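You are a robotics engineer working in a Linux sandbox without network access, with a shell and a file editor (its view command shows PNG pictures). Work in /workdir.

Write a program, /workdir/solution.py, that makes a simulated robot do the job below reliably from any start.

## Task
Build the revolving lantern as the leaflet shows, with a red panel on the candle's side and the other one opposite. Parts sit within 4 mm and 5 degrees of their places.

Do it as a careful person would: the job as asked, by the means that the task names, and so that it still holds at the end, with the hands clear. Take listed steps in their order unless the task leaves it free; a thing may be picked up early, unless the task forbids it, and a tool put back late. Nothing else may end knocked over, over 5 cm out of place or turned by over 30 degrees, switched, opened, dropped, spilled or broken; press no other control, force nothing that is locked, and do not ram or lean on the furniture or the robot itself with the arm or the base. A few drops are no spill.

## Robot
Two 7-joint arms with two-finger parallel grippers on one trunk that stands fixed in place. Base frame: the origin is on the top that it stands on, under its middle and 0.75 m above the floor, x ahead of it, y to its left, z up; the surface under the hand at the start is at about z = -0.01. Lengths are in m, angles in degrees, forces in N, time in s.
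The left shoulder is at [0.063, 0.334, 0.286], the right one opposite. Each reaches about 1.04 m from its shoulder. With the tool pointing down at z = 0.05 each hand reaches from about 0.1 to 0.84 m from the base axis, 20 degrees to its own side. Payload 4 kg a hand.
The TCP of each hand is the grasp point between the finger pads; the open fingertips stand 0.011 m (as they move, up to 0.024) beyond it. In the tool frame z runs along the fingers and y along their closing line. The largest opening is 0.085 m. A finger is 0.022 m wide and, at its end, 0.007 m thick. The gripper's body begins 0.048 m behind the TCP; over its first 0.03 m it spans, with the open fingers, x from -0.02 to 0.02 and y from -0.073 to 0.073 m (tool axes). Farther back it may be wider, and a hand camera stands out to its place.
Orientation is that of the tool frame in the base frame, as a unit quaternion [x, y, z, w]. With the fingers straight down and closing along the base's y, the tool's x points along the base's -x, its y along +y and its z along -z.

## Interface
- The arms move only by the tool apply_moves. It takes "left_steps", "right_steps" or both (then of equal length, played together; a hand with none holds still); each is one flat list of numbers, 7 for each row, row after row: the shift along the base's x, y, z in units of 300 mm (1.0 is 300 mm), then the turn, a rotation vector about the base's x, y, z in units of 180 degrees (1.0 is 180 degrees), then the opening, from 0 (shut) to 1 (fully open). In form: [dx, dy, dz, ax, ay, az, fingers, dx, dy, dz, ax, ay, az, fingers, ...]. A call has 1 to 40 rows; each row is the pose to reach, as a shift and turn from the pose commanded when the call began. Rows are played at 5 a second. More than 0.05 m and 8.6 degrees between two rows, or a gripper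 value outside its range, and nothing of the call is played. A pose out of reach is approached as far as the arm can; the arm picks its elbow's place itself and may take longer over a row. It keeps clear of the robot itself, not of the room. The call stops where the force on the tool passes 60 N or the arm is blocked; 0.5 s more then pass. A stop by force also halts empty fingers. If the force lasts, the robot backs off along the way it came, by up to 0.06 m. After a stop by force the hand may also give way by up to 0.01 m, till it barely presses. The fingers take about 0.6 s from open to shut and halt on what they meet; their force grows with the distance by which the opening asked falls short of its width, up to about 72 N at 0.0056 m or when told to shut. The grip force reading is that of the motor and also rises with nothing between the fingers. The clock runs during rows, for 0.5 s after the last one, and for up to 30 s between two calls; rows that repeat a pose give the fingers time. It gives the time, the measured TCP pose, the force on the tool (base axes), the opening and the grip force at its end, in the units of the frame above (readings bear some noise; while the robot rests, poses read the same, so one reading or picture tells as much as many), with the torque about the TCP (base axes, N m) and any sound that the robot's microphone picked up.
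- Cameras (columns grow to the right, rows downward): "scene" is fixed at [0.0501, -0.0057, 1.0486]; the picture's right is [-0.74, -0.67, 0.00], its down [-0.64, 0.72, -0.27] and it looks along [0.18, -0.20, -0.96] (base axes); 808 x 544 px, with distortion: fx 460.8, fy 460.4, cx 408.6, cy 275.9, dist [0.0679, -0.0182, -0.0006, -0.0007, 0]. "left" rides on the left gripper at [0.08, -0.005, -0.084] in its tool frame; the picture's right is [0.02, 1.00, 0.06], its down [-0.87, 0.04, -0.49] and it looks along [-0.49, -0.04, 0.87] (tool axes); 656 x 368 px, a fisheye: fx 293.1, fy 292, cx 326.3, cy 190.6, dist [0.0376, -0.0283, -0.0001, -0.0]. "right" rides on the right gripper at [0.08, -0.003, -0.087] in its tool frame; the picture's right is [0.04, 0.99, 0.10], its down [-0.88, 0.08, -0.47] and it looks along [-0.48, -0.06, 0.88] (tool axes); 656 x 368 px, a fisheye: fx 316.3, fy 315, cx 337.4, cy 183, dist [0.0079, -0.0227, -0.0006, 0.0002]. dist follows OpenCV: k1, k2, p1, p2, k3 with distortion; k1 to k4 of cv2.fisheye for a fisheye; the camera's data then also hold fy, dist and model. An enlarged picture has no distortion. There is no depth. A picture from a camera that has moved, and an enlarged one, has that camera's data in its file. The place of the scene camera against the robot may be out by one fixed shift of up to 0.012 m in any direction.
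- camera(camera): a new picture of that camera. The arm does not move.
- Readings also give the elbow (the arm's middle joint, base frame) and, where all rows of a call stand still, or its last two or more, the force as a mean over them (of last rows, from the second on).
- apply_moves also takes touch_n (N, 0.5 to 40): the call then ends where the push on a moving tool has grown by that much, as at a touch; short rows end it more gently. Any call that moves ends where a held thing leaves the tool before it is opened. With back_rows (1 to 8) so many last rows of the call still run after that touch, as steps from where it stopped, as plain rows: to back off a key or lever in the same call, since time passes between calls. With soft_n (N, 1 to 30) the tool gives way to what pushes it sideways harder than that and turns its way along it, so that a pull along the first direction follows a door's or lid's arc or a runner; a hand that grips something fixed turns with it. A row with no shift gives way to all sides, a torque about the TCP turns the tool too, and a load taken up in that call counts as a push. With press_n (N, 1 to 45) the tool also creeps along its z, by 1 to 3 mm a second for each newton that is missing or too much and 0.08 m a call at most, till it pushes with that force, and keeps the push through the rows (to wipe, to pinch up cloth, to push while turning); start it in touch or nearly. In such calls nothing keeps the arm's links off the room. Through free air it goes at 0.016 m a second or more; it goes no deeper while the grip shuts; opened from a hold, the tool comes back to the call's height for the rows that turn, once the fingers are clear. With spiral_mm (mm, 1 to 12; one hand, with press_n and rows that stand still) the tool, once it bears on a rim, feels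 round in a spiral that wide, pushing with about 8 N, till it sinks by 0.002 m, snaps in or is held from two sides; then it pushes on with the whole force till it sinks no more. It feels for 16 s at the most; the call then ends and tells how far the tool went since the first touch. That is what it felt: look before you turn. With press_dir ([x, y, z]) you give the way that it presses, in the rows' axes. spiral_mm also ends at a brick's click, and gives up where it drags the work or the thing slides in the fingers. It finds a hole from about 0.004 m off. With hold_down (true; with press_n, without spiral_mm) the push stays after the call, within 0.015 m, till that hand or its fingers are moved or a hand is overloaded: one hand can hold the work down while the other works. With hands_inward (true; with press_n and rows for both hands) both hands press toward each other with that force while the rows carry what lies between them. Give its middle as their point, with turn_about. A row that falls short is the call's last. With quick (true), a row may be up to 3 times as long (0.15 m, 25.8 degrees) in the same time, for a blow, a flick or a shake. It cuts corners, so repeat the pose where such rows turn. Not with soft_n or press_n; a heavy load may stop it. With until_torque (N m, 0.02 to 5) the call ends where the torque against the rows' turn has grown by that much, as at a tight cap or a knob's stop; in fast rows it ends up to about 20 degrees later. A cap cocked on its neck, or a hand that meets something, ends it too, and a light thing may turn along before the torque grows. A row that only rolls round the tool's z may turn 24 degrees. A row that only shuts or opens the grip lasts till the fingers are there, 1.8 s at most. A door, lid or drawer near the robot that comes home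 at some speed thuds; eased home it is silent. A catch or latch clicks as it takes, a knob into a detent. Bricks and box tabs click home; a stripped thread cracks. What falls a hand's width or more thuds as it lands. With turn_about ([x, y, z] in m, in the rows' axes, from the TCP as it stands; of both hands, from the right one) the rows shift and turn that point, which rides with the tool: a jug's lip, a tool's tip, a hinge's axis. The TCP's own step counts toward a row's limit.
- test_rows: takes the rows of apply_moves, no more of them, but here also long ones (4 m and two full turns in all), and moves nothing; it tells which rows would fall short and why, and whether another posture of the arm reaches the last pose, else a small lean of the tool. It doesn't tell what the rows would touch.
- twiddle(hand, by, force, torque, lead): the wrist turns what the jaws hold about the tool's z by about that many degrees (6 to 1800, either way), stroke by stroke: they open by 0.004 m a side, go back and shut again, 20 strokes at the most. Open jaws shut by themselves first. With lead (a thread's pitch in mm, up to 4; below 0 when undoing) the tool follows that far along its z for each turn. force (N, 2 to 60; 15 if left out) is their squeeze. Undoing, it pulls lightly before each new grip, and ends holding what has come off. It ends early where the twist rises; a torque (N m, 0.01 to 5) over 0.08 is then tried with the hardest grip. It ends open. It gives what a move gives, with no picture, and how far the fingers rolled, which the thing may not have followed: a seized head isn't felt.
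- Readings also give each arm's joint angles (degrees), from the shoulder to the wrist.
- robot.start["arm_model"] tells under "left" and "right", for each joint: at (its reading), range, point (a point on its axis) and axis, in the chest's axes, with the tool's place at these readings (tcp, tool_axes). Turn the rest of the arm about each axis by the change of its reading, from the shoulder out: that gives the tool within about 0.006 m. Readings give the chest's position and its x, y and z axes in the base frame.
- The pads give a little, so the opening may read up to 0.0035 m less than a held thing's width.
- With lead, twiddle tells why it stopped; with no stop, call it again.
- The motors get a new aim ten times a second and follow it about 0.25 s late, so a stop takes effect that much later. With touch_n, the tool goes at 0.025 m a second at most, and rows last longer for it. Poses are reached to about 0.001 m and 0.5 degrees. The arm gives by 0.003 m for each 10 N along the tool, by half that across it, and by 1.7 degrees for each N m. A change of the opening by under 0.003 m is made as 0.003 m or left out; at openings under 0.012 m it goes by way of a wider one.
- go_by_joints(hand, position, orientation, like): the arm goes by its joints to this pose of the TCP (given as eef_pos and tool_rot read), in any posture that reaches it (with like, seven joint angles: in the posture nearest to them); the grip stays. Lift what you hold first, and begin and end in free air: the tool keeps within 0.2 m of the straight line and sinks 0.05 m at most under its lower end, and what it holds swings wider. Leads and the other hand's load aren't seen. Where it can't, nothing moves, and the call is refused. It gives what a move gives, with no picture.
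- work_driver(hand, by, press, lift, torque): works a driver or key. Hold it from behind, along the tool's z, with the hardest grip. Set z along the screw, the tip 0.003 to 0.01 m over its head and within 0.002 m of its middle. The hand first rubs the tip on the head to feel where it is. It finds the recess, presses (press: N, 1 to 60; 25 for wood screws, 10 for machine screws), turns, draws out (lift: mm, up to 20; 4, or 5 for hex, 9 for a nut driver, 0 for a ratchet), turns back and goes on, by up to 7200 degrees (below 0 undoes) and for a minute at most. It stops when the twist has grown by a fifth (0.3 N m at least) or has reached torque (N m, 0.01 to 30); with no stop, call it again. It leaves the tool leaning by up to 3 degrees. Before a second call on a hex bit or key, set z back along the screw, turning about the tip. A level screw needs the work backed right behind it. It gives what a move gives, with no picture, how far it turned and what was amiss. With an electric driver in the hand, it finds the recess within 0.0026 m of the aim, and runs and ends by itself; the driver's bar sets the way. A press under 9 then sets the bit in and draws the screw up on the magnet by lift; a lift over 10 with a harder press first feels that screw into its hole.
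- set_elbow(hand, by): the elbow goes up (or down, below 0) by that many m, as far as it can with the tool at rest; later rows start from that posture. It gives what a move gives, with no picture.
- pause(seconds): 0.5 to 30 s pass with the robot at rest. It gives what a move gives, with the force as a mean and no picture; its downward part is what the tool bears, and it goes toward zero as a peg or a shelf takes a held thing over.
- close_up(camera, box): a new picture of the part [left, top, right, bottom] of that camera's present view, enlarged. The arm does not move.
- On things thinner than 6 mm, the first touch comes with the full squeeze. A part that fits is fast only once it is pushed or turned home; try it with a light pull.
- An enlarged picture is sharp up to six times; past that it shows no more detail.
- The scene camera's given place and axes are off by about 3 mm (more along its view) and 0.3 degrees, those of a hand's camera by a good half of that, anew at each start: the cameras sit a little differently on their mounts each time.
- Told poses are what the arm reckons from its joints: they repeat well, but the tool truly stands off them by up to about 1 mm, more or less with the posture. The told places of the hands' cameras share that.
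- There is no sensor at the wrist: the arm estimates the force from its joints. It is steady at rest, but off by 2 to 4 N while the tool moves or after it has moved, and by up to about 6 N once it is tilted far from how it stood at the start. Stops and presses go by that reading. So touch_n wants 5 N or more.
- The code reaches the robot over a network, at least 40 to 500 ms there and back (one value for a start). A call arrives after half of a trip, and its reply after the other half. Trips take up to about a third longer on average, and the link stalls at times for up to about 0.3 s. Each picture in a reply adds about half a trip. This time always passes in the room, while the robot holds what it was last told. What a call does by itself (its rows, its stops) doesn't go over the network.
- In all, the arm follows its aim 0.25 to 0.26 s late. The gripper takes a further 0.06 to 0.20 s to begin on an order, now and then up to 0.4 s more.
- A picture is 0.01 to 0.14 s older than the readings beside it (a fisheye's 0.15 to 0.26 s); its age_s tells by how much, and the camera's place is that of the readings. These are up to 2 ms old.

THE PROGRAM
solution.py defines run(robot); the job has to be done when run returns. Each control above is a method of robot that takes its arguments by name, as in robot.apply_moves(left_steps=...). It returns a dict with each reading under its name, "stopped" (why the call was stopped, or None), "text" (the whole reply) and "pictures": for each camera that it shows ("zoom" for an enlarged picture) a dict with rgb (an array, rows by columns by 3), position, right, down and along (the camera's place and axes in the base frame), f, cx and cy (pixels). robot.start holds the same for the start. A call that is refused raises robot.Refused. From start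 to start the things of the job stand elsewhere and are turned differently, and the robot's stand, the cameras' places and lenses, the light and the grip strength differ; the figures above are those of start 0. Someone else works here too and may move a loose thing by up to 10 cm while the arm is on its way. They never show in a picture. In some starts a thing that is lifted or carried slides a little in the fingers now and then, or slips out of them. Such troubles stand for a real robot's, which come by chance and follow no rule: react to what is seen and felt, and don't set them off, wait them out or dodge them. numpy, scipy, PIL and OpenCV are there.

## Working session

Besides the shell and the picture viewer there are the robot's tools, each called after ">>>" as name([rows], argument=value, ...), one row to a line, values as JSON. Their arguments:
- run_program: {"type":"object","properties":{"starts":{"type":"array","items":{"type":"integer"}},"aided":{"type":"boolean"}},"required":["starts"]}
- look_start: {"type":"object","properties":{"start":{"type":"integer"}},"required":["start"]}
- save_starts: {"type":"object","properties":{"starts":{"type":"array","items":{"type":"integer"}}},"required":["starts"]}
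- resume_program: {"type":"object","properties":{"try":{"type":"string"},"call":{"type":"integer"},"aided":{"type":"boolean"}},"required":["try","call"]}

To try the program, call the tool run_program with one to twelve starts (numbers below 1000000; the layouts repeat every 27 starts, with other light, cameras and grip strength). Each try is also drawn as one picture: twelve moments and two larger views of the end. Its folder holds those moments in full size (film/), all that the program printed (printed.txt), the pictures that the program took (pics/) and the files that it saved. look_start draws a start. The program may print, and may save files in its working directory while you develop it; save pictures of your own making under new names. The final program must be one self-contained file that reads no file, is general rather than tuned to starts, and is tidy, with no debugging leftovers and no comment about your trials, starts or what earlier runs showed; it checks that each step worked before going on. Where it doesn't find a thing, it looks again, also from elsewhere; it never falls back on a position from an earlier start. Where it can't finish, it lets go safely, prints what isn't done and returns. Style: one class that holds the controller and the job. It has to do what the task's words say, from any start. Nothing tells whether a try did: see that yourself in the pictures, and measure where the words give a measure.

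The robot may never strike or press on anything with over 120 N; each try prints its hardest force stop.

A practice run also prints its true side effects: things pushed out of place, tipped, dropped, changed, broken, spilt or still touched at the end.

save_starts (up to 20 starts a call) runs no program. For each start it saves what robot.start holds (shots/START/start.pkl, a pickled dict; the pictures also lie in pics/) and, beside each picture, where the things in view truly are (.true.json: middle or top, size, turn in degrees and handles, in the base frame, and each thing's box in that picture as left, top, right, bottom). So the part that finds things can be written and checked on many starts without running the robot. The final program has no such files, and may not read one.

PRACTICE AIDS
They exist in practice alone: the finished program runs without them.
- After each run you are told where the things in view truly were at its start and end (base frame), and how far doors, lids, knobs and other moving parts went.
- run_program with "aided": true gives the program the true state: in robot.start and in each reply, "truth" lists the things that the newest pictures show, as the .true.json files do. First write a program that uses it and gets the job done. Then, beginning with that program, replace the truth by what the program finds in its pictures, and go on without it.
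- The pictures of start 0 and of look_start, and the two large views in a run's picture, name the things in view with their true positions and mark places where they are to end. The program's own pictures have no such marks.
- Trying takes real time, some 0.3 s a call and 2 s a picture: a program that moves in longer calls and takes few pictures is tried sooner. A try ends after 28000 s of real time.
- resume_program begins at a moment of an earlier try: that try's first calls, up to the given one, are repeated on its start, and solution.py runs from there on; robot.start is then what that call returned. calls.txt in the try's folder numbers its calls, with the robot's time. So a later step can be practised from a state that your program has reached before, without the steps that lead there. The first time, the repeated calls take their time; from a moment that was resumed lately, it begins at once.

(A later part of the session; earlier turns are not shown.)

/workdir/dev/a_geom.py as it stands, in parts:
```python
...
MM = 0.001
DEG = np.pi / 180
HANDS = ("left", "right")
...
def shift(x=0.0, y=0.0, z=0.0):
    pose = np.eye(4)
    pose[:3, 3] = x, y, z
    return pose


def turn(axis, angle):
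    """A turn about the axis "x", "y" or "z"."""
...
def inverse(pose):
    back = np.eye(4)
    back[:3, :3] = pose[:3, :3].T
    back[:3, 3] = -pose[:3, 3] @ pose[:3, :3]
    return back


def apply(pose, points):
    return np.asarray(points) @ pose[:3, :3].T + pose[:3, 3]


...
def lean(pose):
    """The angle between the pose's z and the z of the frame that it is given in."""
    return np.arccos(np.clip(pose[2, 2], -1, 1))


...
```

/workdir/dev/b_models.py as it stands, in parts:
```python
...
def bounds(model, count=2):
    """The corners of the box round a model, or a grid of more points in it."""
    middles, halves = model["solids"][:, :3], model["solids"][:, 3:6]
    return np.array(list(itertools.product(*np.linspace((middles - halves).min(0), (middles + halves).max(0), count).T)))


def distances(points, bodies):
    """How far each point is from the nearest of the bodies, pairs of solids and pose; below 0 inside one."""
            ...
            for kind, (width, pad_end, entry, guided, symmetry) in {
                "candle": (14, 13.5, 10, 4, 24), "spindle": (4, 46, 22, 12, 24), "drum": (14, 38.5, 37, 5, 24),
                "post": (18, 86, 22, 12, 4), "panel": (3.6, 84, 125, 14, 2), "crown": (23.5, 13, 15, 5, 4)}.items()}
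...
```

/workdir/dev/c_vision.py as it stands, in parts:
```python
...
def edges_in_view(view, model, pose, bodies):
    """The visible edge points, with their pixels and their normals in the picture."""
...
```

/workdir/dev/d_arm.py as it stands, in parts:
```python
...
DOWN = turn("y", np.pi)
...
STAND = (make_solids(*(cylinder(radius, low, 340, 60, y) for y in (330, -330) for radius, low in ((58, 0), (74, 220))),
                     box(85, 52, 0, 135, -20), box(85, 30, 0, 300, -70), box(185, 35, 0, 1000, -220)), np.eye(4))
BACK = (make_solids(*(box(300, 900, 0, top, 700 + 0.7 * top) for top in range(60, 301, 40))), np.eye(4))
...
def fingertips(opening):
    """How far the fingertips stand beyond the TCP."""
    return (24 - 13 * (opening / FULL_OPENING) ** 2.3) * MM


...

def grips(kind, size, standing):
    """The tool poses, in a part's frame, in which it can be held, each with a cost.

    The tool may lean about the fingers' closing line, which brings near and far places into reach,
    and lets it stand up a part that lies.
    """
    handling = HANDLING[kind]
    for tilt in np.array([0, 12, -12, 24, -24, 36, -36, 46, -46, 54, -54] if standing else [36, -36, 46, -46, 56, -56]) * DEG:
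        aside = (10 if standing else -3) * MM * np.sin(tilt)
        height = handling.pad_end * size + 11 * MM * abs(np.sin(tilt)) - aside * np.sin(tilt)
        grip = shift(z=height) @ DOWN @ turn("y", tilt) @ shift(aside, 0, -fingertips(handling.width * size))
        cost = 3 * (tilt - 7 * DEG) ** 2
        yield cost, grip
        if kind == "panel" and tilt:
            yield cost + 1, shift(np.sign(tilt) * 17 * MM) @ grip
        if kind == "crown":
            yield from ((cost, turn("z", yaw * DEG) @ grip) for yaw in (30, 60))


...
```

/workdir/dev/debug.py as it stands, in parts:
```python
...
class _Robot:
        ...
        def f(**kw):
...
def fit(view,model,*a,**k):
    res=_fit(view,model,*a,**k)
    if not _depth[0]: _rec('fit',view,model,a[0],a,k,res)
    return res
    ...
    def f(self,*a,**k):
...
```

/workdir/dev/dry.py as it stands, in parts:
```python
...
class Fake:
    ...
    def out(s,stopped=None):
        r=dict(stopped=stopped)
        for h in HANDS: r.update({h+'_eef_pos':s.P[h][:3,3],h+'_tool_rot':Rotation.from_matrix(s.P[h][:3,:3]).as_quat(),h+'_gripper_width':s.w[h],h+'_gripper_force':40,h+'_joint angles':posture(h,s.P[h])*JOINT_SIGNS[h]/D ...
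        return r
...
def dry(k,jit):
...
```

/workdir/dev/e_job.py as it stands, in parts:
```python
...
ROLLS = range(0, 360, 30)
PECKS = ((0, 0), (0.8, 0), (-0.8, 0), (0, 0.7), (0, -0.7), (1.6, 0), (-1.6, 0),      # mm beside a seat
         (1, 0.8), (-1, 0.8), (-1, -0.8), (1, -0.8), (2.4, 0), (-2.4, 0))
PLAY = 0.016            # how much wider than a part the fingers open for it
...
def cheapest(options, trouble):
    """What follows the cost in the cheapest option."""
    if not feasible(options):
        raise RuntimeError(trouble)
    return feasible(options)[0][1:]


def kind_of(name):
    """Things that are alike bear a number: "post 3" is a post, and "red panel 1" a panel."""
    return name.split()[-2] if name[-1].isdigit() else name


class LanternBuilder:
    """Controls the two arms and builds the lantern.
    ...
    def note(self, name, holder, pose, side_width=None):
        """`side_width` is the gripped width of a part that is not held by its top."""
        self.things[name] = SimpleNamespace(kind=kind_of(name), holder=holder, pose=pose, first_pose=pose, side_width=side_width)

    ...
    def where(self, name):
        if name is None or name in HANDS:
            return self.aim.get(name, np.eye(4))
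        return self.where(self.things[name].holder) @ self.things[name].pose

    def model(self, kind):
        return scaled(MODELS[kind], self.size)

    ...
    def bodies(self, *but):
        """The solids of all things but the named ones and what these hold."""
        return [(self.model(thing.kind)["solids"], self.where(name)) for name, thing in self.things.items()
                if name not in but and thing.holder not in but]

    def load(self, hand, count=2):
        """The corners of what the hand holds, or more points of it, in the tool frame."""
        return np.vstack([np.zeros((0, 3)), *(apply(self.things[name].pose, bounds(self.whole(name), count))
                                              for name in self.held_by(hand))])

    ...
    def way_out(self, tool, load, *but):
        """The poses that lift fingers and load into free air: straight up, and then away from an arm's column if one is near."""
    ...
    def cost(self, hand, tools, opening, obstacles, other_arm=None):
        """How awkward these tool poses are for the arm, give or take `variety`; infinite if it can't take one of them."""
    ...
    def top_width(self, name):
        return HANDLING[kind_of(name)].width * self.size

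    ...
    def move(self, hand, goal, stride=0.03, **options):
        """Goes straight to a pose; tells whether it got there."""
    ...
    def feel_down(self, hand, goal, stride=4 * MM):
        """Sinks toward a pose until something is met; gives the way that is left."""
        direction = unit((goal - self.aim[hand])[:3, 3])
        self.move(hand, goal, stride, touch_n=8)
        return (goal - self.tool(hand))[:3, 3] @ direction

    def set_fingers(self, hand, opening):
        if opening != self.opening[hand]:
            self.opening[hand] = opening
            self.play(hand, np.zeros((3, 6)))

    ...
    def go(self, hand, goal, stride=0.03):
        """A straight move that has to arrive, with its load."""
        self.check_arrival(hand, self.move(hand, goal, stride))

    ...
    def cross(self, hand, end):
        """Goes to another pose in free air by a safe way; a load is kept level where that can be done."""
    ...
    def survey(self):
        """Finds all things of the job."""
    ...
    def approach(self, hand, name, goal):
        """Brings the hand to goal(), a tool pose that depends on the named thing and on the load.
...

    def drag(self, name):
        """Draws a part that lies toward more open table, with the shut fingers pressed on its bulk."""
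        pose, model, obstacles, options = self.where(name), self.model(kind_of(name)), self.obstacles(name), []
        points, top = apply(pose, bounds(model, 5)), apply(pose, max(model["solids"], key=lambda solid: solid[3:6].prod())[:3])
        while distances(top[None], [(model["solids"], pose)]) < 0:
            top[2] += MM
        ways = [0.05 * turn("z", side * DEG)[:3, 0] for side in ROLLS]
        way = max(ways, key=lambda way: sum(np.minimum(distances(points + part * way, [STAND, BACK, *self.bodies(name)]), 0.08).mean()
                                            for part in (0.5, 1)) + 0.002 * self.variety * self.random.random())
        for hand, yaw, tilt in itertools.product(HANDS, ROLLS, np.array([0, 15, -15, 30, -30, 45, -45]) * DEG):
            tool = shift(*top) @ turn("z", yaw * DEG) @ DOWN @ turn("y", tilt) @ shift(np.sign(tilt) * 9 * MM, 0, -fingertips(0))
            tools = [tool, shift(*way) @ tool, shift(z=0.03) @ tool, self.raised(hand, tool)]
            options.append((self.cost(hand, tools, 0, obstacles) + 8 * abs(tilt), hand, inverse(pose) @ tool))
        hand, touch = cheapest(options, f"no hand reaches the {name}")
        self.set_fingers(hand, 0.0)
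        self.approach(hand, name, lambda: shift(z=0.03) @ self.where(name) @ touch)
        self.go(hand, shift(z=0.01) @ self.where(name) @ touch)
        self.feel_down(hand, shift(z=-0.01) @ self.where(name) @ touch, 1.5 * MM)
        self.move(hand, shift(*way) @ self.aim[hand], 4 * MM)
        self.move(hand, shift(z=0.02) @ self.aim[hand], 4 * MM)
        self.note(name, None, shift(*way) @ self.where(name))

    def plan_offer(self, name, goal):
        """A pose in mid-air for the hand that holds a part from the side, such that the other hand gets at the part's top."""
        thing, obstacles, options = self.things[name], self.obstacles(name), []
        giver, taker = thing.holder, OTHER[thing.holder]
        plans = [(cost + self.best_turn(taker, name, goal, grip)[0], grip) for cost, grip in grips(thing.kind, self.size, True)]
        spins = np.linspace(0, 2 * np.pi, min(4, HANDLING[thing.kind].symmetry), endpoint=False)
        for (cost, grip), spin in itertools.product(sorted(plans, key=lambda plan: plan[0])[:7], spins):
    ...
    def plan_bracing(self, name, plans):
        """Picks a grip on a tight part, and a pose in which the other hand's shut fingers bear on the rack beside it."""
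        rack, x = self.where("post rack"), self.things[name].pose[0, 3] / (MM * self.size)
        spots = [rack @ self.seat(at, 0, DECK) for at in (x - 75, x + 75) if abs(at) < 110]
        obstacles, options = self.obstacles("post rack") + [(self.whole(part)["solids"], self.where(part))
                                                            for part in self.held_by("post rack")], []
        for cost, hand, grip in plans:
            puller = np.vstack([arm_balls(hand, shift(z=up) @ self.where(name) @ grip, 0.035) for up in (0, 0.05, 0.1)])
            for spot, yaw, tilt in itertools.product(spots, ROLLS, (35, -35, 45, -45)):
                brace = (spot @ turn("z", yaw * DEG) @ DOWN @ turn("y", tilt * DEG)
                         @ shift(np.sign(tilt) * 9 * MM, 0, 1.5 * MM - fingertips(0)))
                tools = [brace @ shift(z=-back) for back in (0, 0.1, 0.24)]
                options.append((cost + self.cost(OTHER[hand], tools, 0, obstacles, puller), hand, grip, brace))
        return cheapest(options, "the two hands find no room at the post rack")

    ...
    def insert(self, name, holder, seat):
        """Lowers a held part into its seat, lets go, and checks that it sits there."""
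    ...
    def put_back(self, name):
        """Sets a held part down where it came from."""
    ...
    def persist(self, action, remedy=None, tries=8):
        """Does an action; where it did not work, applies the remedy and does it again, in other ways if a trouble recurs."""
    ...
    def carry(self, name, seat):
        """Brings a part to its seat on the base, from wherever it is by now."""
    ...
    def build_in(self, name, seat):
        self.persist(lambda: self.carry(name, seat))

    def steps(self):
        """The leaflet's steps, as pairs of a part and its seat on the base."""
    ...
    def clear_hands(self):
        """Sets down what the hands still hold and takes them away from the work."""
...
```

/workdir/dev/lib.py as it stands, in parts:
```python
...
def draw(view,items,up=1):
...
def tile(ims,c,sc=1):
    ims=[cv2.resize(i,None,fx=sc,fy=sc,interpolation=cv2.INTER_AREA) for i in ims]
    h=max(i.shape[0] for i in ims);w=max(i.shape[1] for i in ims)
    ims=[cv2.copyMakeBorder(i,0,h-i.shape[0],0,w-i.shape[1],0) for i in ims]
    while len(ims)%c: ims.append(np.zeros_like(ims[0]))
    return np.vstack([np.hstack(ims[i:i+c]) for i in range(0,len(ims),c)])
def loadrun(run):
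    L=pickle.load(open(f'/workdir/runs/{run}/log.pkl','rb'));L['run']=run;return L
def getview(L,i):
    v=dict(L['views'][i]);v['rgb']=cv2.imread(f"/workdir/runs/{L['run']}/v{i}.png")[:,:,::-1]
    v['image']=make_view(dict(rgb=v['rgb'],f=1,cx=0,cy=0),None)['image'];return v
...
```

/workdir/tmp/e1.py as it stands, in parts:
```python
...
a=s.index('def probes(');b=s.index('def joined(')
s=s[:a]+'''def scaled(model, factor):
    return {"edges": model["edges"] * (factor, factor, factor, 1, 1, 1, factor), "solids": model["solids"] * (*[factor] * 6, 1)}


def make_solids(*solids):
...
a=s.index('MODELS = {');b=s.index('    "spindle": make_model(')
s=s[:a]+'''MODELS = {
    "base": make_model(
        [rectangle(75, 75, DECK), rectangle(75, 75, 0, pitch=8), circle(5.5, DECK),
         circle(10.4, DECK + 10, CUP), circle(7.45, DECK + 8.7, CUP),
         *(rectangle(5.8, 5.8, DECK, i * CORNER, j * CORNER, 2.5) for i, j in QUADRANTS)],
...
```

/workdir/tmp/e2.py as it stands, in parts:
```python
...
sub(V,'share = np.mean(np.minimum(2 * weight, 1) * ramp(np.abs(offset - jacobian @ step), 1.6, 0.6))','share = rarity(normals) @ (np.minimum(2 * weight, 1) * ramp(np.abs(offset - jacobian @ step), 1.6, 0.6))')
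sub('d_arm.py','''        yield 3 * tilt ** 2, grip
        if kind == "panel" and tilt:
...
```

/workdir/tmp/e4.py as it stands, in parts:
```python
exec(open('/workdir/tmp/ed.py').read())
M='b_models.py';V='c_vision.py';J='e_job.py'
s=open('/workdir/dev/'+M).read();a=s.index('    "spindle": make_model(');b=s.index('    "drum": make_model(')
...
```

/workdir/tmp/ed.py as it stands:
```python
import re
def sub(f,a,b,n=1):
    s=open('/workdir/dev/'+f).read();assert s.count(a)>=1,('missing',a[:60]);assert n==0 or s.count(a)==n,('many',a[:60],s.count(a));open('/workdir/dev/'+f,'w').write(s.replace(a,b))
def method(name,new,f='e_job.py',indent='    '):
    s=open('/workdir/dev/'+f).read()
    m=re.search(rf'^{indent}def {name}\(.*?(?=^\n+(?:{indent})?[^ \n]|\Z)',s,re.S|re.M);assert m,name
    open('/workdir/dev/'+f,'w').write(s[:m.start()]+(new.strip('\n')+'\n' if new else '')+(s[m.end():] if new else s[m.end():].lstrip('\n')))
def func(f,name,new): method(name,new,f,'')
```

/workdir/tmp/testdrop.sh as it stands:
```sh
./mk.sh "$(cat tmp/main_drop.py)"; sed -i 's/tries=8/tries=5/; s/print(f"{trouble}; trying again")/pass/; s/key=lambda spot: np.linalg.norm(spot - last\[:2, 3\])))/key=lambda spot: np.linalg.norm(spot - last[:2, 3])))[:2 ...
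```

View /workdir/tmp/a.png

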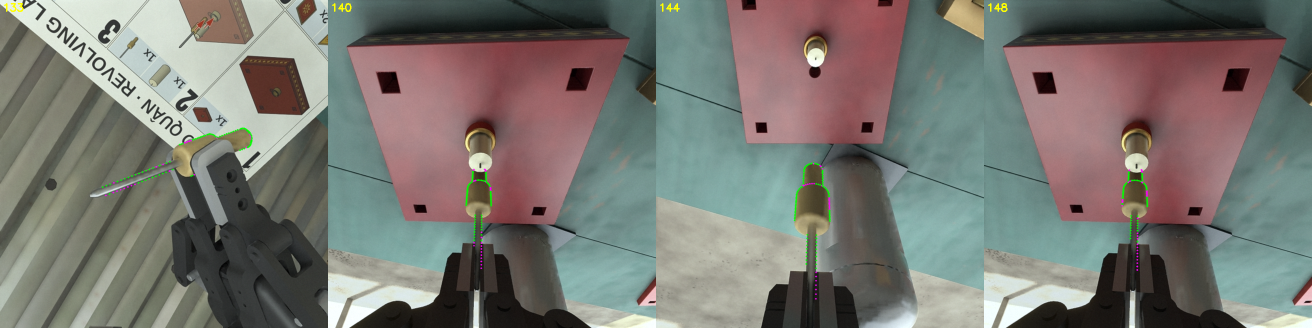

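```bash
cd /workdir && python3 - <<'E'
exec(open('tmp/ed.py').read())
sub('e_job.py','(2.4, 0), (-2.4, 0))','(2.5, 0), (-2.5, 0), (0, 1.6), (0, -1.6),\n         (3.6, 0), (-3.6, 0), (5, 0), (-5, 0))')
sub('b_models.py','"candle": (14, 13.5, 10, 4, 24)','"candle": (14, 13.5, 10, 5.5, 24)')
method('drag','''
    def drag(self, name):
        """Draws a part that lies toward more open table, with the shut fingers pressed on its bulk."""
        pose, solids, obstacles, options = self.where(name), self.model(kind_of(name))["solids"], self.obstacles(name), []
        points, bulk = apply(pose, bounds({"solids": solids}, 5)), max(solids, key=lambda solid: solid[3:6].prod())

        def room(way):
            rooms = distances(np.vstack([points + way / 2, points + way]), [STAND, BACK, *self.bodies(name)])
            return np.sqrt(np.clip(rooms, 0, 0.08)).mean() + 0.004 * self.variety * self.random.random()

        way = shift(*max((0.05 * turn("z", side * DEG)[:3, 0] for side in ROLLS), key=room))
        for along in (0, 0.7, -0.7):
            top = apply(pose, bulk[:3] + (0, 0, along * bulk[5]))
            while distances(top[None], [(solids, pose)])[0] < 0:
                top[2] += MM
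            for hand, yaw, tilt in itertools.product(HANDS, ROLLS, (0, 15, -15, 30, -30, 45, -45)):
                tool = shift(*top) @ pressing(yaw * DEG, tilt * DEG)
                effort = self.cost(hand, [tool, way @ tool, *self.way_out(shift(z=0.03) @ tool, self.load(hand))], 0, obstacles)
                options.append((effort + abs(tilt) / 7 + 4 * abs(along), hand, inverse(pose) @ tool))
        hand, touch = cheapest(options, f"no hand reaches the {name}")
        self.set_fingers(hand, 0.0)
        self.approach(hand, name, lambda: shift(z=0.03) @ self.where(name) @ touch)
        self.go(hand, shift(z=0.012) @ self.where(name) @ touch)
        self.feel_down(hand, shift(z=-0.01) @ self.where(name) @ touch, 1.5 * MM)
        self.move(hand, way @ self.aim[hand], 4 * MM)
        self.move(hand, shift(z=0.02) @ self.aim[hand], 4 * MM)
        self.note(name, None, way @ self.where(name))
''')
sub('e_job.py','''                brace = (spot @ turn("z", yaw * DEG) @ DOWN @ turn("y", tilt * DEG)
                         @ shift(np.sign(tilt) * 9 * MM, 0, 1.5 * MM - fingertips(0)))
''','''                brace = spot @ pressing(yaw * DEG, tilt * DEG)
''')
sub('d_arm.py','''def grips(kind''','''def pressing(yaw, tilt):
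    """The tool pose in which the shut fingers bear on the origin from above."""
    return turn("z", yaw) @ DOWN @ turn("y", tilt) @ shift(np.sign(tilt) * 9 * MM, 0, 1.5 * MM - fingertips(0))


def grips(kind''')
E
cat > tmp/tstray.py <<'E'
# tstray.py run state stray : plan the recovery offline
exec(open('/workdir/dev/dry.py').read().split("\nif __name__")[0])
L=loadrun(sys.argv[1]);B=dry(0,0);B.__dict__.update(pickle.load(open(f'/workdir/runs/{sys.argv[1]}/state_{sys.argv[2]}.pkl','rb')))
for h in HANDS: B.robot.P[h]=B.aim[h];B.robot.w[h]=B.opening[h]
B.readings.update(B.robot.out());S=L['strays'][int(sys.argv[3])];name=S['name'];th=B.things;B.things=B.homes;seat=dict(B.steps())[name];B.things=th
B.note(name,None,S['res'][1]);match=lambda v,m,p,*a:(p[0],1,1);B.grasping=True;B.check_load=lambda h:0;print(S['res'][1])
def shut(h,n,p,w=None): B.set_fingers(h,0.);B.readings[h+'_gripper_width']=B.robot.w[h]=w or B.top_width(n);B.note(n,h,inverse(B.aim[h])@p,w)
B.shut_on=shut
try: B.persist(lambda:B.carry(name,seat),tries=3)
except RuntimeError as e: print('FAIL',e)
print(B.notes)
E
python3 tmp/tstray.py 022_start13 379 15; grep -n 'stray#1[245]' runs/022_start13/log.txt
cat > tmp/main_drop.py <<'E'
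    B.survey();rng=np.random.default_rng(int(B.size*1e7))
    for name,seat in list(B.steps())[7:]:
        _DROP[:]=[name,rng.uniform(0.15,0.45)]
        B.insert=lambda name,*a,home=B.things[name]: LanternBuilder.insert(B,name,home.holder,home.pose) if home.holder else B.put_back(name)
        try: B.build_in(name,seat)
        except RuntimeError as e:
            print(name,e);_DROP.clear();B.clear_hands()
    B.clear_hands()
E
bash tmp/testdrop.sh
```

```text
[[ 1.    -0.    -0.018  0.081]
 [-0.018  0.    -1.     0.033]
 [ 0.     1.     0.     0.004]
 [ 0.     0.     0.     1.   ]]
no hand reaches the post 3; trying again
no hand reaches the post 3; trying again
FAIL no hand reaches the post 3
[]
313:1007.0    stray#12 v84 post 2 merit 0.34 lean 86 90 [ 1. 22.  1.]
354:1143.6    stray#14 v95 post 3 merit 0.77 lean 90 90 [ 0. -0. -2.]
360:1185.0    stray#15 v98 post 3 merit 0.69 lean 90 90 [ 1.  1. -1.]
```

>>> run_program(starts=[54,56,58,59,62,66], aided=true)

```text
start 54: the program ran to its end; ended at 679 s after 329 calls; force stops 0; side effects: feast panel is still touched; picture: runs/023_start54/film.png
truly, at the start (base frame, m): lantern base middle [0.136, -0.167, 0.011], turned -94.0 degrees; lantern post middle [0.21, 0.192, 0.075], turned 179.0 degrees; lantern post middle [0.21, 0.138, 0.075], turned 178.0 degrees; lantern post middle [0.21, 0.085, 0.075], turned 90.0 degrees; lantern post middle [0.211, 0.032, 0.075], turned 0.0 degrees; spindle middle [0.211, -0.021, 0.046], turned 99.0 degrees; short candle middle [0.095, 0.013, 0.007], turned 166.0 degrees; fish drum middle [0.307, -0.17, 0.019], turned -19.0 degrees; red panel middle [0.278, -0.368, 0.052], turned 78.0 degrees; yellow panel middle [0.361, -0.386, 0.052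], turned 78.0 degrees; yellow panel middle [0.236, -0.359, 0.052], turned -102.0 degrees; red panel middle [0.319, -0.377, 0.052], turned -102.0 degrees; lantern crown middle [0.279, -0.604, 0.012], turned -14.0 degrees; leaflet middle [0.58, -0.175, 0.12], turned -87.0 degrees; stack of craft paper middle [0.526, -0.623, -0.004], turned -71.0 degrees; panel rack middle [0.299, -0.372, 0.003], turned -102.0 degrees
truly, at the end (base frame, m): lantern base middle [0.136, -0.166, 0.011], turned -94.0 degrees; lantern post middle [0.21, 0.192, 0.075], turned 179.0 degrees; lantern post middle [0.21, 0.138, 0.075], turned 178.0 degrees; lantern post middle [0.21, 0.085, 0.075], turned 90.0 degrees; lantern post middle [0.211, 0.032, 0.075], turned 0.0 degrees; spindle middle [0.211, -0.021, 0.046], turned 99.0 degrees; short candle middle [0.095, 0.013, 0.007], turned 166.0 degrees; fish drum middle [0.307, -0.17, 0.019], turned -19.0 degrees; red panel middle [0.281, -0.368, 0.052], turned 77.0 degrees; yellow panel middle [0.366, -0.388, 0.052], turned 77.0 degrees; yellow panel middle [0.271, 0.62, 0.3], turned 0.0 degrees; red panel middle [0.323, -0.377, 0.052], turned -103.0 degrees; lantern crown middle [0.243, -0.584, 0.012], turned 81.0 degrees; panel rack middle [0.302, -0.373, 0.003], turned -103.0 degrees; stack of craft paper middle [0.526, -0.623, -0.004], turned -71.0 degrees
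yellow panel 1 the left hand did not get where it was sent
While clearing the hands, the left hand did not get where it was sent.
crown the crown slipped out of the right hand
While clearing the hands, maximum recursion depth exceeded.
While clearing the hands, the right hand did not get where it was sent.
While clearing the hands, maximum recursion depth exceeded.
real 853 cpu 109

start 56: the program ran to its end; ended at 977 s after 430 calls; force stops 0; side effects: none; picture: runs/023_start56/film.png
truly, at the start (base frame, m): lantern base middle [0.341, -0.104, 0.015], turned 178.0 degrees; lantern post middle [0.1, 0.214, 0.077], turned 95.0 degrees; lantern post middle [0.115, 0.007, 0.078], turned -86.0 degrees; lantern post middle [0.108, 0.11, 0.077], turned 94.0 degrees; lantern post middle [0.112, 0.059, 0.077], turned 94.0 degrees; spindle middle [0.104, 0.162, 0.049], turned 174.0 degrees; short candle middle [0.375, 0.248, 0.011], turned -102.0 degrees; fish drum middle [0.091, -0.156, 0.023], turned -130.0 degrees; red panel middle [0.371, -0.315, 0.055], turned -84.0 degrees; yellow panel middle [0.33, -0.319, 0.055], turned -84.0 degrees; yellow panel middle [0.289, -0.323, 0.055], turned -84.0 degrees; red panel middle [0.415, -0.31, 0.055], turned -84.0 degrees; lantern crown middle [0.306, -0.502, 0.016], turned -105.0 degrees; leaflet middle [0.599, -0.098, 0.122], turned -101.0 degrees; panel rack middle [0.352, -0.317, 0.007], turned -84.0 degrees; post rack middle [0.108, 0.11, 0.009], turned -86.0 degrees
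truly, at the end (base frame, m): lantern base middle [0.341, -0.104, 0.015], turned 178.0 degrees; lantern post middle [0.1, 0.214, 0.077], turned 95.0 degrees; lantern post middle [0.115, 0.007, 0.078], turned -86.0 degrees; lantern post middle [0.108, 0.11, 0.077], turned 94.0 degrees; lantern post middle [0.112, 0.059, 0.077], turned 94.0 degrees; spindle middle [0.104, 0.162, 0.049], turned 174.0 degrees; short candle middle [0.375, 0.248, 0.011], turned -102.0 degrees; fish drum middle [0.091, -0.156, 0.023], turned -130.0 degrees; red panel middle [0.369, -0.314, 0.055], turned -83.0 degrees; yellow panel middle [0.348, -0.317, 0.067], turned -83.0 degrees; yellow panel middle [0.321, -0.32, 0.059], turned -83.0 degrees; red panel middle [0.406, -0.31, 0.055], turned -83.0 degrees; lantern crown middle [0.308, -0.503, 0.016], turned -105.0 degrees
yellow panel 1 the yellow panel 1 is nowhere to be seen
yellow panel 2 no hand reaches the yellow panel 2
real 1165 cpu 223

start 58: the program ran to its end; ended at 954 s after 424 calls; force stops 0; side effects: none; picture: runs/023_start58/film.png
truly, at the start (base frame, m): lantern base middle [0.319, -0.163, 0.011], turned -105.0 degrees; lantern post middle [0.226, 0.184, 0.074], turned -6.0 degrees; lantern post middle [0.219, 0.132, 0.074], turned 82.0 degrees; lantern post middle [0.197, -0.025, 0.074], turned 82.0 degrees; lantern post middle [0.211, 0.079, 0.074], turned 86.0 degrees; spindle middle [0.204, 0.027, 0.045], turned 96.0 degrees; short candle middle [0.275, 0.339, 0.007], turned 38.0 degrees; fish drum middle [0.345, 0.255, 0.019], turned 35.0 degrees; red panel middle [0.283, -0.351, 0.052], turned 69.0 degrees; yellow panel middle [0.322, -0.366, 0.052], turned 69.0 degrees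; yellow panel middle [0.362, -0.382, 0.052], turned 69.0 degrees; red panel middle [0.403, -0.398, 0.052], turned 69.0 degrees; lantern crown middle [0.372, -0.619, 0.012], turned -81.0 degrees; leaflet middle [0.601, -0.178, 0.122], turned -100.0 degrees; stack of craft paper middle [0.635, -0.673, -0.003], turned -113.0 degrees; panel rack middle [0.343, -0.374, 0.003], turned -111.0 degrees
truly, at the end (base frame, m): lantern base middle [0.319, -0.163, 0.011], turned -105.0 degrees; lantern post middle [0.226, 0.184, 0.074], turned -6.0 degrees; lantern post middle [0.219, 0.132, 0.074], turned 82.0 degrees; lantern post middle [0.197, -0.025, 0.074], turned 82.0 degrees; lantern post middle [0.211, 0.079, 0.074], turned 86.0 degrees; spindle middle [0.204, 0.027, 0.045], turned 96.0 degrees; short candle middle [0.275, 0.339, 0.007], turned 38.0 degrees; fish drum middle [0.345, 0.255, 0.019], turned 35.0 degrees; red panel middle [0.282, -0.351, 0.052], turned 69.0 degrees; yellow panel middle [0.141, -0.56, -0.008], turned -90.0 degrees; yellow panel middle [0.359, -0.381, 0.052], turned 69.0 degrees; red panel middle [0.398, -0.396, 0.052], turned 69.0 degrees; lantern crown middle [0.371, -0.62, 0.012], turned 99.0 degrees; panel rack middle [0.339, -0.373, 0.003], turned -111.0 degrees
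yellow panel 2 the yellow panel 2 did not come to bear in its seat
While clearing the hands, the yellow panel 2 did not come to bear in its seat.
real 1175 cpu 166

start 59: the program ran to its end; ended at 887 s after 376 calls; force stops 0; side effects: none; picture: runs/023_start59/film.png
truly, at the start (base frame, m): lantern base middle [0.309, 0.129, 0.01], turned -127.0 degrees; lantern post middle [0.237, 0.5, 0.072], turned 74.0 degrees; lantern post middle [0.223, 0.451, 0.072], turned -108.0 degrees; lantern post middle [0.209, 0.402, 0.072], turned 78.0 degrees; lantern post middle [0.181, 0.304, 0.072], turned 74.0 degrees; spindle middle [0.195, 0.353, 0.044], turned 2.0 degrees; short candle middle [0.419, 0.55, 0.007], turned -70.0 degrees; fish drum middle [0.134, 0.146, 0.019], turned -123.0 degrees; red panel middle [0.235, -0.06, 0.05], turned -103.0 degrees; yellow panel middle [0.193, -0.05, 0.05], turned 77.0 degrees; yellow panel middle [0.156, -0.042, 0.05], turned -103.0 degrees; red panel middle [0.275, -0.07, 0.05], turned 77.0 degrees; lantern crown middle [0.327, -0.288, 0.011], turned 96.0 degrees; panel rack middle [0.214, -0.055, 0.003], turned -103.0 degrees; leaflet middle [0.594, 0.198, 0.116], turned -95.0 degrees; post rack middle [0.209, 0.402, 0.005], turned -106.0 degrees
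truly, at the end (base frame, m): lantern base middle [0.309, 0.129, 0.01], turned -127.0 degrees; lantern post middle [0.237, 0.5, 0.072], turned 74.0 degrees; lantern post middle [0.223, 0.451, 0.072], turned -108.0 degrees; lantern post middle [0.209, 0.402, 0.072], turned 78.0 degrees; lantern post middle [0.181, 0.304, 0.072], turned 74.0 degrees; spindle middle [0.195, 0.353, 0.044], turned 2.0 degrees; short candle middle [0.419, 0.55, 0.007], turned -70.0 degrees; fish drum middle [0.134, 0.146, 0.019], turned -123.0 degrees; red panel middle [0.214, -0.055, 0.05], turned -104.0 degrees; yellow panel middle [0.174, -0.045, 0.05], turned 76.0 degrees; yellow panel middle [0.135, -0.036, 0.05], turned -104.0 degrees; red panel middle [0.254, -0.066, 0.05], turned 76.0 degrees; lantern crown middle [0.326, -0.286, 0.011], turned 96.0 degrees; post rack middle [0.209, 0.402, 0.005], turned -106.0 degrees
real 1062 cpu 141

start 62: the program ran to its end; ended at 970 s after 423 calls; force stops 0; side effects: none; picture: runs/023_start62/film.png
truly, at the start (base frame, m): lantern base middle [0.245, -0.245, 0.014], turned -95.0 degrees; lantern post middle [0.229, 0.118, 0.079], turned 90.0 degrees; lantern post middle [0.23, 0.065, 0.079], turned 91.0 degrees; lantern post middle [0.231, 0.011, 0.079], turned 2.0 degrees; lantern post middle [0.231, -0.043, 0.079], turned -179.0 degrees; spindle middle [0.232, -0.096, 0.049], turned -108.0 degrees; short candle middle [0.134, 0.134, 0.011], turned 13.0 degrees; fish drum middle [0.415, -0.042, 0.022], turned -164.0 degrees; red panel middle [0.206, -0.41, 0.056], turned 80.0 degrees; yellow panel middle [0.333, -0.432, 0.056], turned 80.0 degrees; yellow panel middle [0.29, -0.425, 0.056],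 turned 80.0 degrees; red panel middle [0.248, -0.418, 0.056], turned 80.0 degrees; lantern crown middle [0.029, -0.559, 0.015], turned -72.0 degrees; stack of craft paper middle [0.498, -0.711, -0.001], turned -116.0 degrees; leaflet middle [0.518, -0.356, 0.12], turned -82.0 degrees; panel rack middle [0.269, -0.421, 0.006], turned -100.0 degrees
truly, at the end (base frame, m): lantern base middle [0.245, -0.245, 0.014], turned -95.0 degrees; lantern post middle [0.229, 0.118, 0.079], turned 90.0 degrees; lantern post middle [0.23, 0.065, 0.079], turned 91.0 degrees; lantern post middle [0.231, 0.011, 0.079], turned 2.0 degrees; lantern post middle [0.231, -0.043, 0.079], turned -179.0 degrees; spindle middle [0.232, -0.096, 0.049], turned -108.0 degrees; short candle middle [0.134, 0.134, 0.011], turned 13.0 degrees; fish drum middle [0.415, -0.042, 0.022], turned -164.0 degrees; red panel middle [0.17, -0.401, 0.056], turned 78.0 degrees; yellow panel middle [0.281, -0.425, 0.07], turned 78.0 degrees; yellow panel middle [0.255, -0.419, 0.056], turned 78.0 degrees; red panel middle [0.211, -0.41, 0.056], turned 78.0 degrees; lantern crown middle [0.03, -0.559, 0.015], turned -72.0 degrees; panel rack middle [0.232, -0.414, 0.006], turned -102.0 degrees; stack of craft paper middle [0.498, -0.711, -0.001], turned -116.0 degrees
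yellow panel 2 the yellow panel 2 is nowhere to be seen
yellow panel 1 the fingers did not shut on the yellow panel 1 as they should
real 1106 cpu 184

start 66: the program ran to its end; ended at 976 s after 381 calls; force stops 0; side effects: none; picture: runs/023_start66/film.png
truly, at the start (base frame, m): lantern base middle [0.183, -0.061, 0.01], turned -87.0 degrees; lantern post middle [0.263, 0.344, 0.066], turned 84.0 degrees; lantern post middle [0.254, 0.252, 0.066], turned 177.0 degrees; lantern post middle [0.244, 0.159, 0.066], turned -96.0 degrees; lantern post middle [0.249, 0.205, 0.066], turned 84.0 degrees; spindle middle [0.258, 0.298, 0.04], turned 139.0 degrees; short candle middle [0.015, 0.234, 0.007], turned -13.0 degrees; fish drum middle [0.365, 0.167, 0.017], turned 171.0 degrees; red panel middle [0.204, -0.235, 0.046], turned -109.0 degrees; yellow panel middle [0.168, -0.223, 0.046], turned -109.0 degrees; yellow panel middle [0.273, -0.259, 0.046], turned 71.0 degrees; red panel middle [0.24, -0.247, 0.046], turned 71.0 degrees; lantern crown middle [0.284, -0.533, 0.01], turned -104.0 degrees; leaflet middle [0.575, -0.114, 0.123], turned -78.0 degrees; stack of craft paper middle [0.542, -0.531, -0.002], turned -136.0 degrees
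truly, at the end (base frame, m): lantern base middle [0.183, -0.061, 0.01], turned -87.0 degrees; lantern post middle [0.263, 0.344, 0.066], turned 84.0 degrees; lantern post middle [0.254, 0.252, 0.066], turned 177.0 degrees; lantern post middle [0.244, 0.159, 0.066], turned -96.0 degrees; lantern post middle [0.249, 0.205, 0.066], turned 84.0 degrees; spindle middle [0.258, 0.298, 0.04], turned 139.0 degrees; short candle middle [0.015, 0.234, 0.007], turned -13.0 degrees; fish drum middle [0.365, 0.167, 0.017], turned 171.0 degrees; red panel middle [0.217, -0.241, 0.055], turned -109.0 degrees; yellow panel middle [0.196, -0.237, 0.057], turned -110.0 degrees; yellow panel middle [0.285, -0.268, 0.046], turned 70.0 degrees; red panel middle [0.249, -0.255, 0.055], turned 70.0 degrees; lantern crown middle [0.284, -0.534, 0.01], turned -106.0 degrees
yellow panel 1 no hand reaches the yellow panel 1
real 1099 cpu 145
```

```bash
cd /workdir && python3 dev/sum.py '023_*' | sed 's/the yellow panel/Y/g; s/the red panel/R/g; s/RecursionError.*//' | cut -c1-1500
```

```text
023_start54 679.1 s1.0664 z-0.0116 | yepa2@31 r-2.8 !Y 2 did not come to bear in its seat !slip r-0.5 | repa2@85 r7.6 | repa1@113 !slip S#0(0.59 77 12 [-1 -3 5]) S#1(0.77 12 12 [-0 -0 -1]) r1.0 | yepa1@180 STOP@356.2 the held thing left the tool; t !slip mov(efit#156 2. -2.6 0.6 r0.0) !slip mov(efit#159 -0.7 2.7 0. r0.2) S#2(0.62 104 104 [ 1 -0 -1]) S#3(0.66 104 104 [ 1 -0 -2]) !the right hand did not get where it was sent mov(efit#165 13.1 11.1 0.4 r1.5) mov(efit#166 1. 3.4 0.5 r0.9) SCOOP mov(held#167 3.4 -4.2 1.2 r4.5) HAND_ !the left hand did not get where it was sent | cr@304 !the right hand did not get where it was sent STOP@671.1 the held thing left the tool; t !slip !the right hand did not get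 where it was sent
023_start56 977.2 s1.0350 z-0.0051 | repa2@32 r83.6 !slip r0.4 | repa1@87 r54.4 !slip r0.6 mov(ated#145 -0.5 -0.4 -0.2 r2.6) | yepa1@142 mov(held#150 -0.5 -0.4 -5.4 r0.2) mov(held#154 -0.3 -0.3 -4.5 r0.2) r123.1 !slip S#0(0.38 90 2 [80 86 -7]) S#1(0.44 90 2 [128 72 -58]) S#2(0.31 92 2 [118 24 -6]) !Y 1 is nowhere to be seen S#3(0.35 90 2 [ 96 79 -58]) S#4(0.34 90 2 [ 97 78 -58]) S#5(0.40 90 2 [128 69 -58]) S#6(0.37 90 2 [131 72 -59]) !Y 1 is nowhere to be seen S#7(0.43 0 2 [80 88 -4]) S#8(0.45 87 2 [131 71 -56]) S#9(0.30 9 2 [112 26 2]) !Y 1 is nowhere to be seen S#10(0.49 0 2 [79 90 -5]) S#11(0.43 0 2 [140 126 -5]) S#12(0.33 88 2 [119 30 -7]) !Y 1 is nowhere to be seen | yepa2@319 mov(held#178 -1.6 -3. -4.5 r1.7) mov(held#181 -0.5 0.2 -4.1 r0.2) r-3.9 !Y 2 did not come to bear in its seat !slip S#13(0.55 90 44 [ -3 -12 -39]) S#14(0.80 90 44 [ -4 -12 -41]) !no hand reaches Y 2 | cr@370 S#15(1.03 0 0 [-0 0 0]) S#16(1.00 0 0 [-0 0 0]) r27.0
023_start58 953.5 s1.0570 z-0.0112 | repa2@31 mov(held#98 0.1 0.1 -16.2 r0.1) !slip mov(held#107 -0.2 0.1 -6. r0.1) mov(held#111 0. 0.2 -3.1 r0.1) r11.9 | yepa1@81 r51.3 !slip r0.6 | yepa2@136 mov(held#146 -1. -0.1 -7.1 r0.4) mov(held#150 -0.5 -0.3 -8.1 r0.2) r129.0 !slip mov(held#159 -0.3 -0.2 -5.9 r0.2) mov(held#163 -0.9 0.2 -5.9 r0.4) r-3.9 !Y 2 did not come to bear in its seat mov(held#167 -0.9 0.1 -5.8 r0.4) mov(held#171 -0.4 -0.3 -10.3 r0.3) r-3.6 !Y 2 did not come to bear in its seat mov(held#175 -1. -0. -10.5 r0.4) mov(held#179 -0.4 -0.3 -10.3 r0.3) r-3.4 !Y 2 did not come to bear in its seat mov(held#184 1.4 3.6 -6.9 r1.8) mov(held#187 -0.6 -0.4 -11.3 r0.2) r-3.3 !Y 2 did not come to bear in its seat mov(held#191 -0.4 -0.4 -10.3 r0.3) mov(held#195 -0.5 -0.4 -10.3 r0.3) r-3.5 !Y 2 did not come to bear in its seat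 mov(held#199 -0.5 -0.3 -10.4 r0.3) mov(held#203 -0.5 -0.4 -10.4 r0.3) r-3.7 !Y 2 did not come to bear in its seat | repa1@233 !slip r81.2 !slip r0.0 | cr@288 STOP@596.0 the held thing left the tool; t S#0(1.04 0 0 [ 0 -1 -2]) S#1(1.00 0 0 [ 0 -1 -1]) S#2(1.02 0 0 [ 0 0 -1]) S#3(1.03 0 0 [-1 0 -1]) STOP@803.8 the held thing left the tool; t S#4(1.07 0 0 [-1 -1 -1]) S#5(1.00 0 0 [-0 -0 -1]) r27.8
023_start59 887.1 s1.0236 z-0.0103 | repa2@32 !slip S#0(0.92 156 24 [-1 1 -1]) S#1(0.87 24 24 [-1 1 -2]) DRAG !the fingers had no room to take R 2 low(efit#108 0.18) mov(efit#108 -14.2 11.4 -0. r1.0) !R 2 is not where it was mov(efit#109 -15.9 3.2 0. r0.0) l0.2 | repa1@125 l49.7 !slip l-0.2 | yepa1@180 l42.8 !slip mov(held#167 -1. -0.1 -2.9 r0.4) l-0.1 | yepa2@235 !slip l0.4 | cr@279 low(efit#195 0.13) !the crown is not where it was S#2(1.05 0 0 [-1 1 -0]) S#3(1.01 0) S#4(1.03 0 0 [-1 2 -0]) S#5(1.01 0) r27.7
023_start62 969.6 s1.0722 z-0.0074 | yepa2@31 mov(efit#94 -0. -2.6 0.2 r0.2) !slip mov(efit#103 -0.1 -3.3 0.1 r0.1) S#0(0.23 177 24 [164 -81 -19]) S#1(0.30 90 24 [205 -77 -74]) !Y 2 is nowhere to be seen S#2(0.28 179 24 [157 -80 -20]) S#3(0.23 90 24 [216 -93 -75]) !Y 2 is nowhere to be seen S#4(0.30 90 24 [176 -4 -74]) S#5(0.33 90 24 [191 -95 -74]) !Y 2 is nowhere to be seen mov(efit#113 2.7 0.9 0.1 r0.0) S#6(0.18 90 24 [162 27 -74]) S#7(0.57 90 24 [190 -73 -75]) S#8(0.43 90 24 [190 -73 -74]) !Y 2 is nowhere to be seen | yepa1@164 low(ated#119 0.59) !the fingers did not shut on Y 1 as they should mov(efit#120 -8.6 1.8 0. r0.8) !the fingers met something on the way to Y 1 !the fingers did not shut on Y 1 as they should mov(efit#128 -9.9 2.9 0.1 r0.9) mov(efit#130 0.5 -2.7 0.1 r0.1) !the fingers did not shut on Y 1 as they should mov(efit#133 -9.6 4.4 0. r0.8) low(ated#134 0.55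) !the fingers did not shut on Y 1 as they should | repa2@240 mov(efit#138 -11.7 -0.1 0. r1.0) mov(efit#139 3.3 -0.6 0.1 r0.0) !slip mov(efit#144 2.7 -0.6 0.1 r0.1) mov(ated#145 -2.2 0.5 -0. r1.6) mov(efit#149 -3.5 0.3 -0. r0.0) r-0.3 mov(ated#155 3.2 -0.8 0.1 r0.8) | repa1@284 mov(efit#156 1.2 2.6 0.3 r0.1) !slip r0.7 | cr@330 low(efit#175 0.12) !the crown is not where it was S#9(1.01 0 0 [ 0 -1 -1]) S#10(1.02 0 0 [-0 -1 -1]) S#11(1.02 0 0 [ 0 -1 -1]) S#12(1.00 0 0 [ 0 -1 -1]) r27.1
023_start66 976.1 s0.9336 z-0.0093 | yepa2@48 r-3.4 !Y 2 did not come to bear in its seat !slip r-0.5 | repa2@103 mov(held#134 -0.6 -0. -5.9 r0.2) mov(held#138 -0.6 -0.3 -5.9 r0.2) r-3.8 !R 2 did not come to bear in its seat !slip mov(held#152 -1. -0.4 -4.3 r0.5) r-3.6 !R 2 did not come to bear in its seat mov(held#160 3.9 11.7 -5.9 r6.6) r6.2 | repa1@169 mov(held#169 -1.1 -2.8 -8. r1.2) mov(held#172 -0.3 -0.8 -8.8 r0.3) l95.1 !slip mov(held#186 3.2 8.8 -1.5 r5.1) l12.3 mov(efit#188 -1.1 -2.9 -0. r0.3) mov(ated#189 -0.1 1.2 0.4 r3.7) | yepa1@226 !slip low(ated#194 0.37) S#0(0.63 158 23 [ 1 -0 2]) S#1(0.66 22 23 [-0 0 0]) DRAG !the fingers had no room to take Y 1 low(efit#199 0.06) mov(efit#199 9.3 15.5 0. r1.3) !Y 1 is not where it was mov(efit#200 13.2 -4.1 -0.2 r0.2) S#2(0.61 90 13 [-14 -8 -41]) S#3(0.50 90 13 [-14 -7 -42]) !no hand reaches Y 1 | cr@321 S#4(1.03 0 0 [ 0 -1 0]) S#5(1.01 0 0 [ 0 -1 -0]) r29.7
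```

```bash
cd /workdir && cat > dev/held.py <<'E'
# compare in-hand fits with truth
exec(open('/workdir/dev/lib.py').read())
for d in sorted(sum((glob.glob('/workdir/runs/'+p) for p in sys.argv[1:]),[])):
    L=loadrun(d.split('/')[-1]);F=[(i,f) for i,f in enumerate(L['fits']) if f['tag']=='fit_held'];out=[]
    for k in range(0,len(F),3):
        g=F[k:k+3];j=int(np.argmax([f['res'][2]-.04*n for n,(i,f) in enumerate(g)]));i,f=g[j];v=L['views'][f['view']];mid=bounds(f['model']).mean(0)
        c=apply(f['res'][0],mid);c0=apply(f['p0'],mid)
        T=min([t for t in v['truth'] if t['name'].endswith(kind_of(f['name']))],key=lambda t:np.linalg.norm(c-t['centre']),default=None)
        if T is None or np.linalg.norm(c-T['centre'])>.04: continue
        x=np.cross(v['tool'][:3,1],(0,0,1));tr=(T['centre']-c0)*1000;e=(c-c0)*1000
        if max(abs(tr@x),abs(tr[2]),abs(e@x),abs(e[2]))>2.5: out.append(f"{kind_of(f['name'])[:2]}#{i} h{j} true({tr@x:.0f},{tr[2]:.0f},t{T.get('tilt')}) fit({e@x:.0f},{e[2]:.0f},t{lean(f['res'][0])/DEG:.0f})"+'/'.join(f"{f['res'][2]*100:.0f}" for i,f in g))
    print(L['run'],' | '.join(out))
E
python3 dev/held.py '021_*' '022_*' '023_start5[68]' '023_start66'
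```

```text
021_start10 pa#233 h2 true(-2,3,t1) fit(1,-7,t1)62/75/84
021_start13 
021_start28 pa#235 h2 true(-0,1,t0) fit(-1,-5,t1)77/84/89 | pa#238 h1 true(-0,1,t1) fit(0,-5,t1)80/87/86 | pa#259 h0 true(-1,-6,t0) fit(-1,-1,t0)78/80/80 | pa#264 h1 true(-1,-5,t0) fit(-0,-6,t0)76/81/81 | cr#279 h0 true(-0,-3,t0) fit(-1,-2,t0)81/81/81
021_start32 
021_start35 
021_start40 ca#97 h0 true(-3,-1,t0) fit(-0,-0,t0)64/65/66
021_start6 pa#241 h1 true(-1,-0,t1) fit(-1,-10,t0)66/71/73 | pa#251 h2 true(-1,1,t0) fit(2,-15,t3)70/65/84 | pa#254 h1 true(-2,1,t3) fit(0,-14,t3)77/86/85
021_start7 
022_start13 ca#106 h0 true(1,-3,t1) fit(0,0,t0)61/60/62
022_start29 
022_start31 ca#100 h0 true(1,-3,t0) fit(1,0,t0)63/62/58 | ca#104 h0 true(1,-3,t0) fit(0,0,t1)76/75/81
022_start32 sp#132 h1 true(1,1,t0) fit(0,4,t0)76/82/81 | sp#136 h1 true(0,0,t1) fit(0,4,t0)84/90/86
022_start38 sp#140 h2 true(1,-1,t0) fit(3,-4,t4)60/57/75 | sp#148 h2 true(1,-1,t0) fit(2,-3,t3)63/64/71 | dr#163 h1 true(0,-5,t0) fit(-0,-6,t0)76/88/87
022_start7 
023_start56 pa#150 h1 true(1,1,t0) fit(0,-5,t0)75/89/89 | pa#154 h1 true(1,0,t0) fit(0,-5,t0)75/91/91 | pa#178 h2 true(-0,0,t0) fit(1,-5,t2)64/79/93 | pa#181 h1 true(0,0,t2) fit(-0,-4,t2)80/92/92
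023_start58 pa#98 h1 true(-0,-13,t0) fit(0,-16,t0)49/78/78 | pa#107 h1 true(0,-3,t0) fit(0,-6,t0)66/81/81 | pa#111 h1 true(0,-2,t0) fit(0,-3,t0)69/78/78 | pa#146 h1 true(-1,1,t0) fit(-0,-7,t0)78/85/88 | pa#150 h1 true(-1,2,t1) fit(-0,-8,t0)68/74/75 | pa#159 h1 true(-0,2,t0) fit(0,-6,t0)81/92/91 | pa#163 h1 true(-0,2,t0) fit(0,-6,t0)74/86/82 | pa#167 h1 true(-0,1,t1) fit(0,-6,t0)80/90/89 | pa#171 h1 true(-0,-4,t0) fit(-0,-10,t0)71/84/84 | pa#175 h1 true(-0,-4,t0) fit(-0,-11,t0)65/88/89 | pa#179 h1 true(-1,-4,t1) fit(-0,-10,t0)77/89/89 | pa#184 h2 true(0,-4,t0) fit(2,-7,t2)60/81/93 | pa#187 h1 true(-1,-4,t2) fit(-0,-11,t2)72/89/90 | pa#191 h1 true(-0,-4,t0) fit(-0,-10,t0)67/88/87 | pa#195 h1 true(-0,-4,t0) fit(-0,-10,t0)68/88/88 | pa#199 h1 true(-0,-5,t0) fit(-0,-10,t0)71/84/84 | pa#203 h1 true(0,-4,t0) fit(-0,-10,t0)70/88/88
023_start66 pa#134 h1 true(-1,1,t0) fit(-0,-6,t0)74/80/75 | pa#138 h1 true(-1,1,t0) fit(-0,-6,t0)76/89/80 | pa#152 h2 true(-1,1,t0) fit(-0,-4,t0)63/71/81 | pa#160 h2 true(-1,2,t0) fit(6,-6,t7)69/77/86 | pa#169 h2 true(-0,2,t0) fit(-2,-8,t1)72/73/92 | pa#172 h1 true(-1,1,t1) fit(-1,-9,t1)73/79/83 | pa#186 h2 true(-0,0,t0) fit(5,-2,t5)79/79/89
```

```bash
cd /workdir && cat dev/crop.py; python3 - <<'E'
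exec(open('/workdir/dev/lib.py').read())
ims=[]
for r,ids in(('023_start58',(158,159)),('021_start6',(249,251))):
    L=loadrun(r);f=L['fits'][ids[0]];v=getview(L,f['view']);px=edges_in_view(v,f['model'],f['p0'],[])[1];cx=int(np.median(px[:,0]));y0=max(0,int(px[:,1].min())-25)
    for it in([],[(f['model'],f['p0'],[])],[(f['model'],L['fits'][ids[1]]['res'][0],[])]):
        ims.append(draw(v,it,2)[2*y0:,2*cx-110:2*cx+110])
cv2.imwrite('/workdir/tmp/a.png',tile(ims,6))
E
```

```text
# usage: crop.py run:fit,run:fit  [cols] -- crops round the model, raw + overlay
exec(open('/workdir/dev/lib.py').read())
ims=[];R={}
for a in sys.argv[1].split(','):
    r,i=a.split(':');L=R.get(r) or R.setdefault(r,loadrun(r));f=L['fits'][int(i)];v=getview(L,f['view'])
    m=scaled(f['model'],f['res'][1]);px=project(v,apply(f['res'][0],bounds(m)));c=(px.min(0)+px.max(0))/2;h=np.ptp(px,axis=0).max()*0.62
    up=int(np.ceil(160/h));x0,y0=np.maximum((c-h)*up,0).astype(int);n=int(2*h*up)
    for it in ([],[(m,f['res'][0],f['args'][1])]):
        im=draw(v,it,up)[y0:y0+n,x0:x0+n];im=cv2.resize(im,None,fx=320/n,fy=320/n,interpolation=cv2.INTER_AREA);cv2.putText(im,a[4:],(3,14),0,0.45,(0,255,255),1);ims.append(im)
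cv2.imwrite('/workdir/tmp/a.png',tile(ims,int(sys.argv[2]) if sys.argv[2:] else 4))
```

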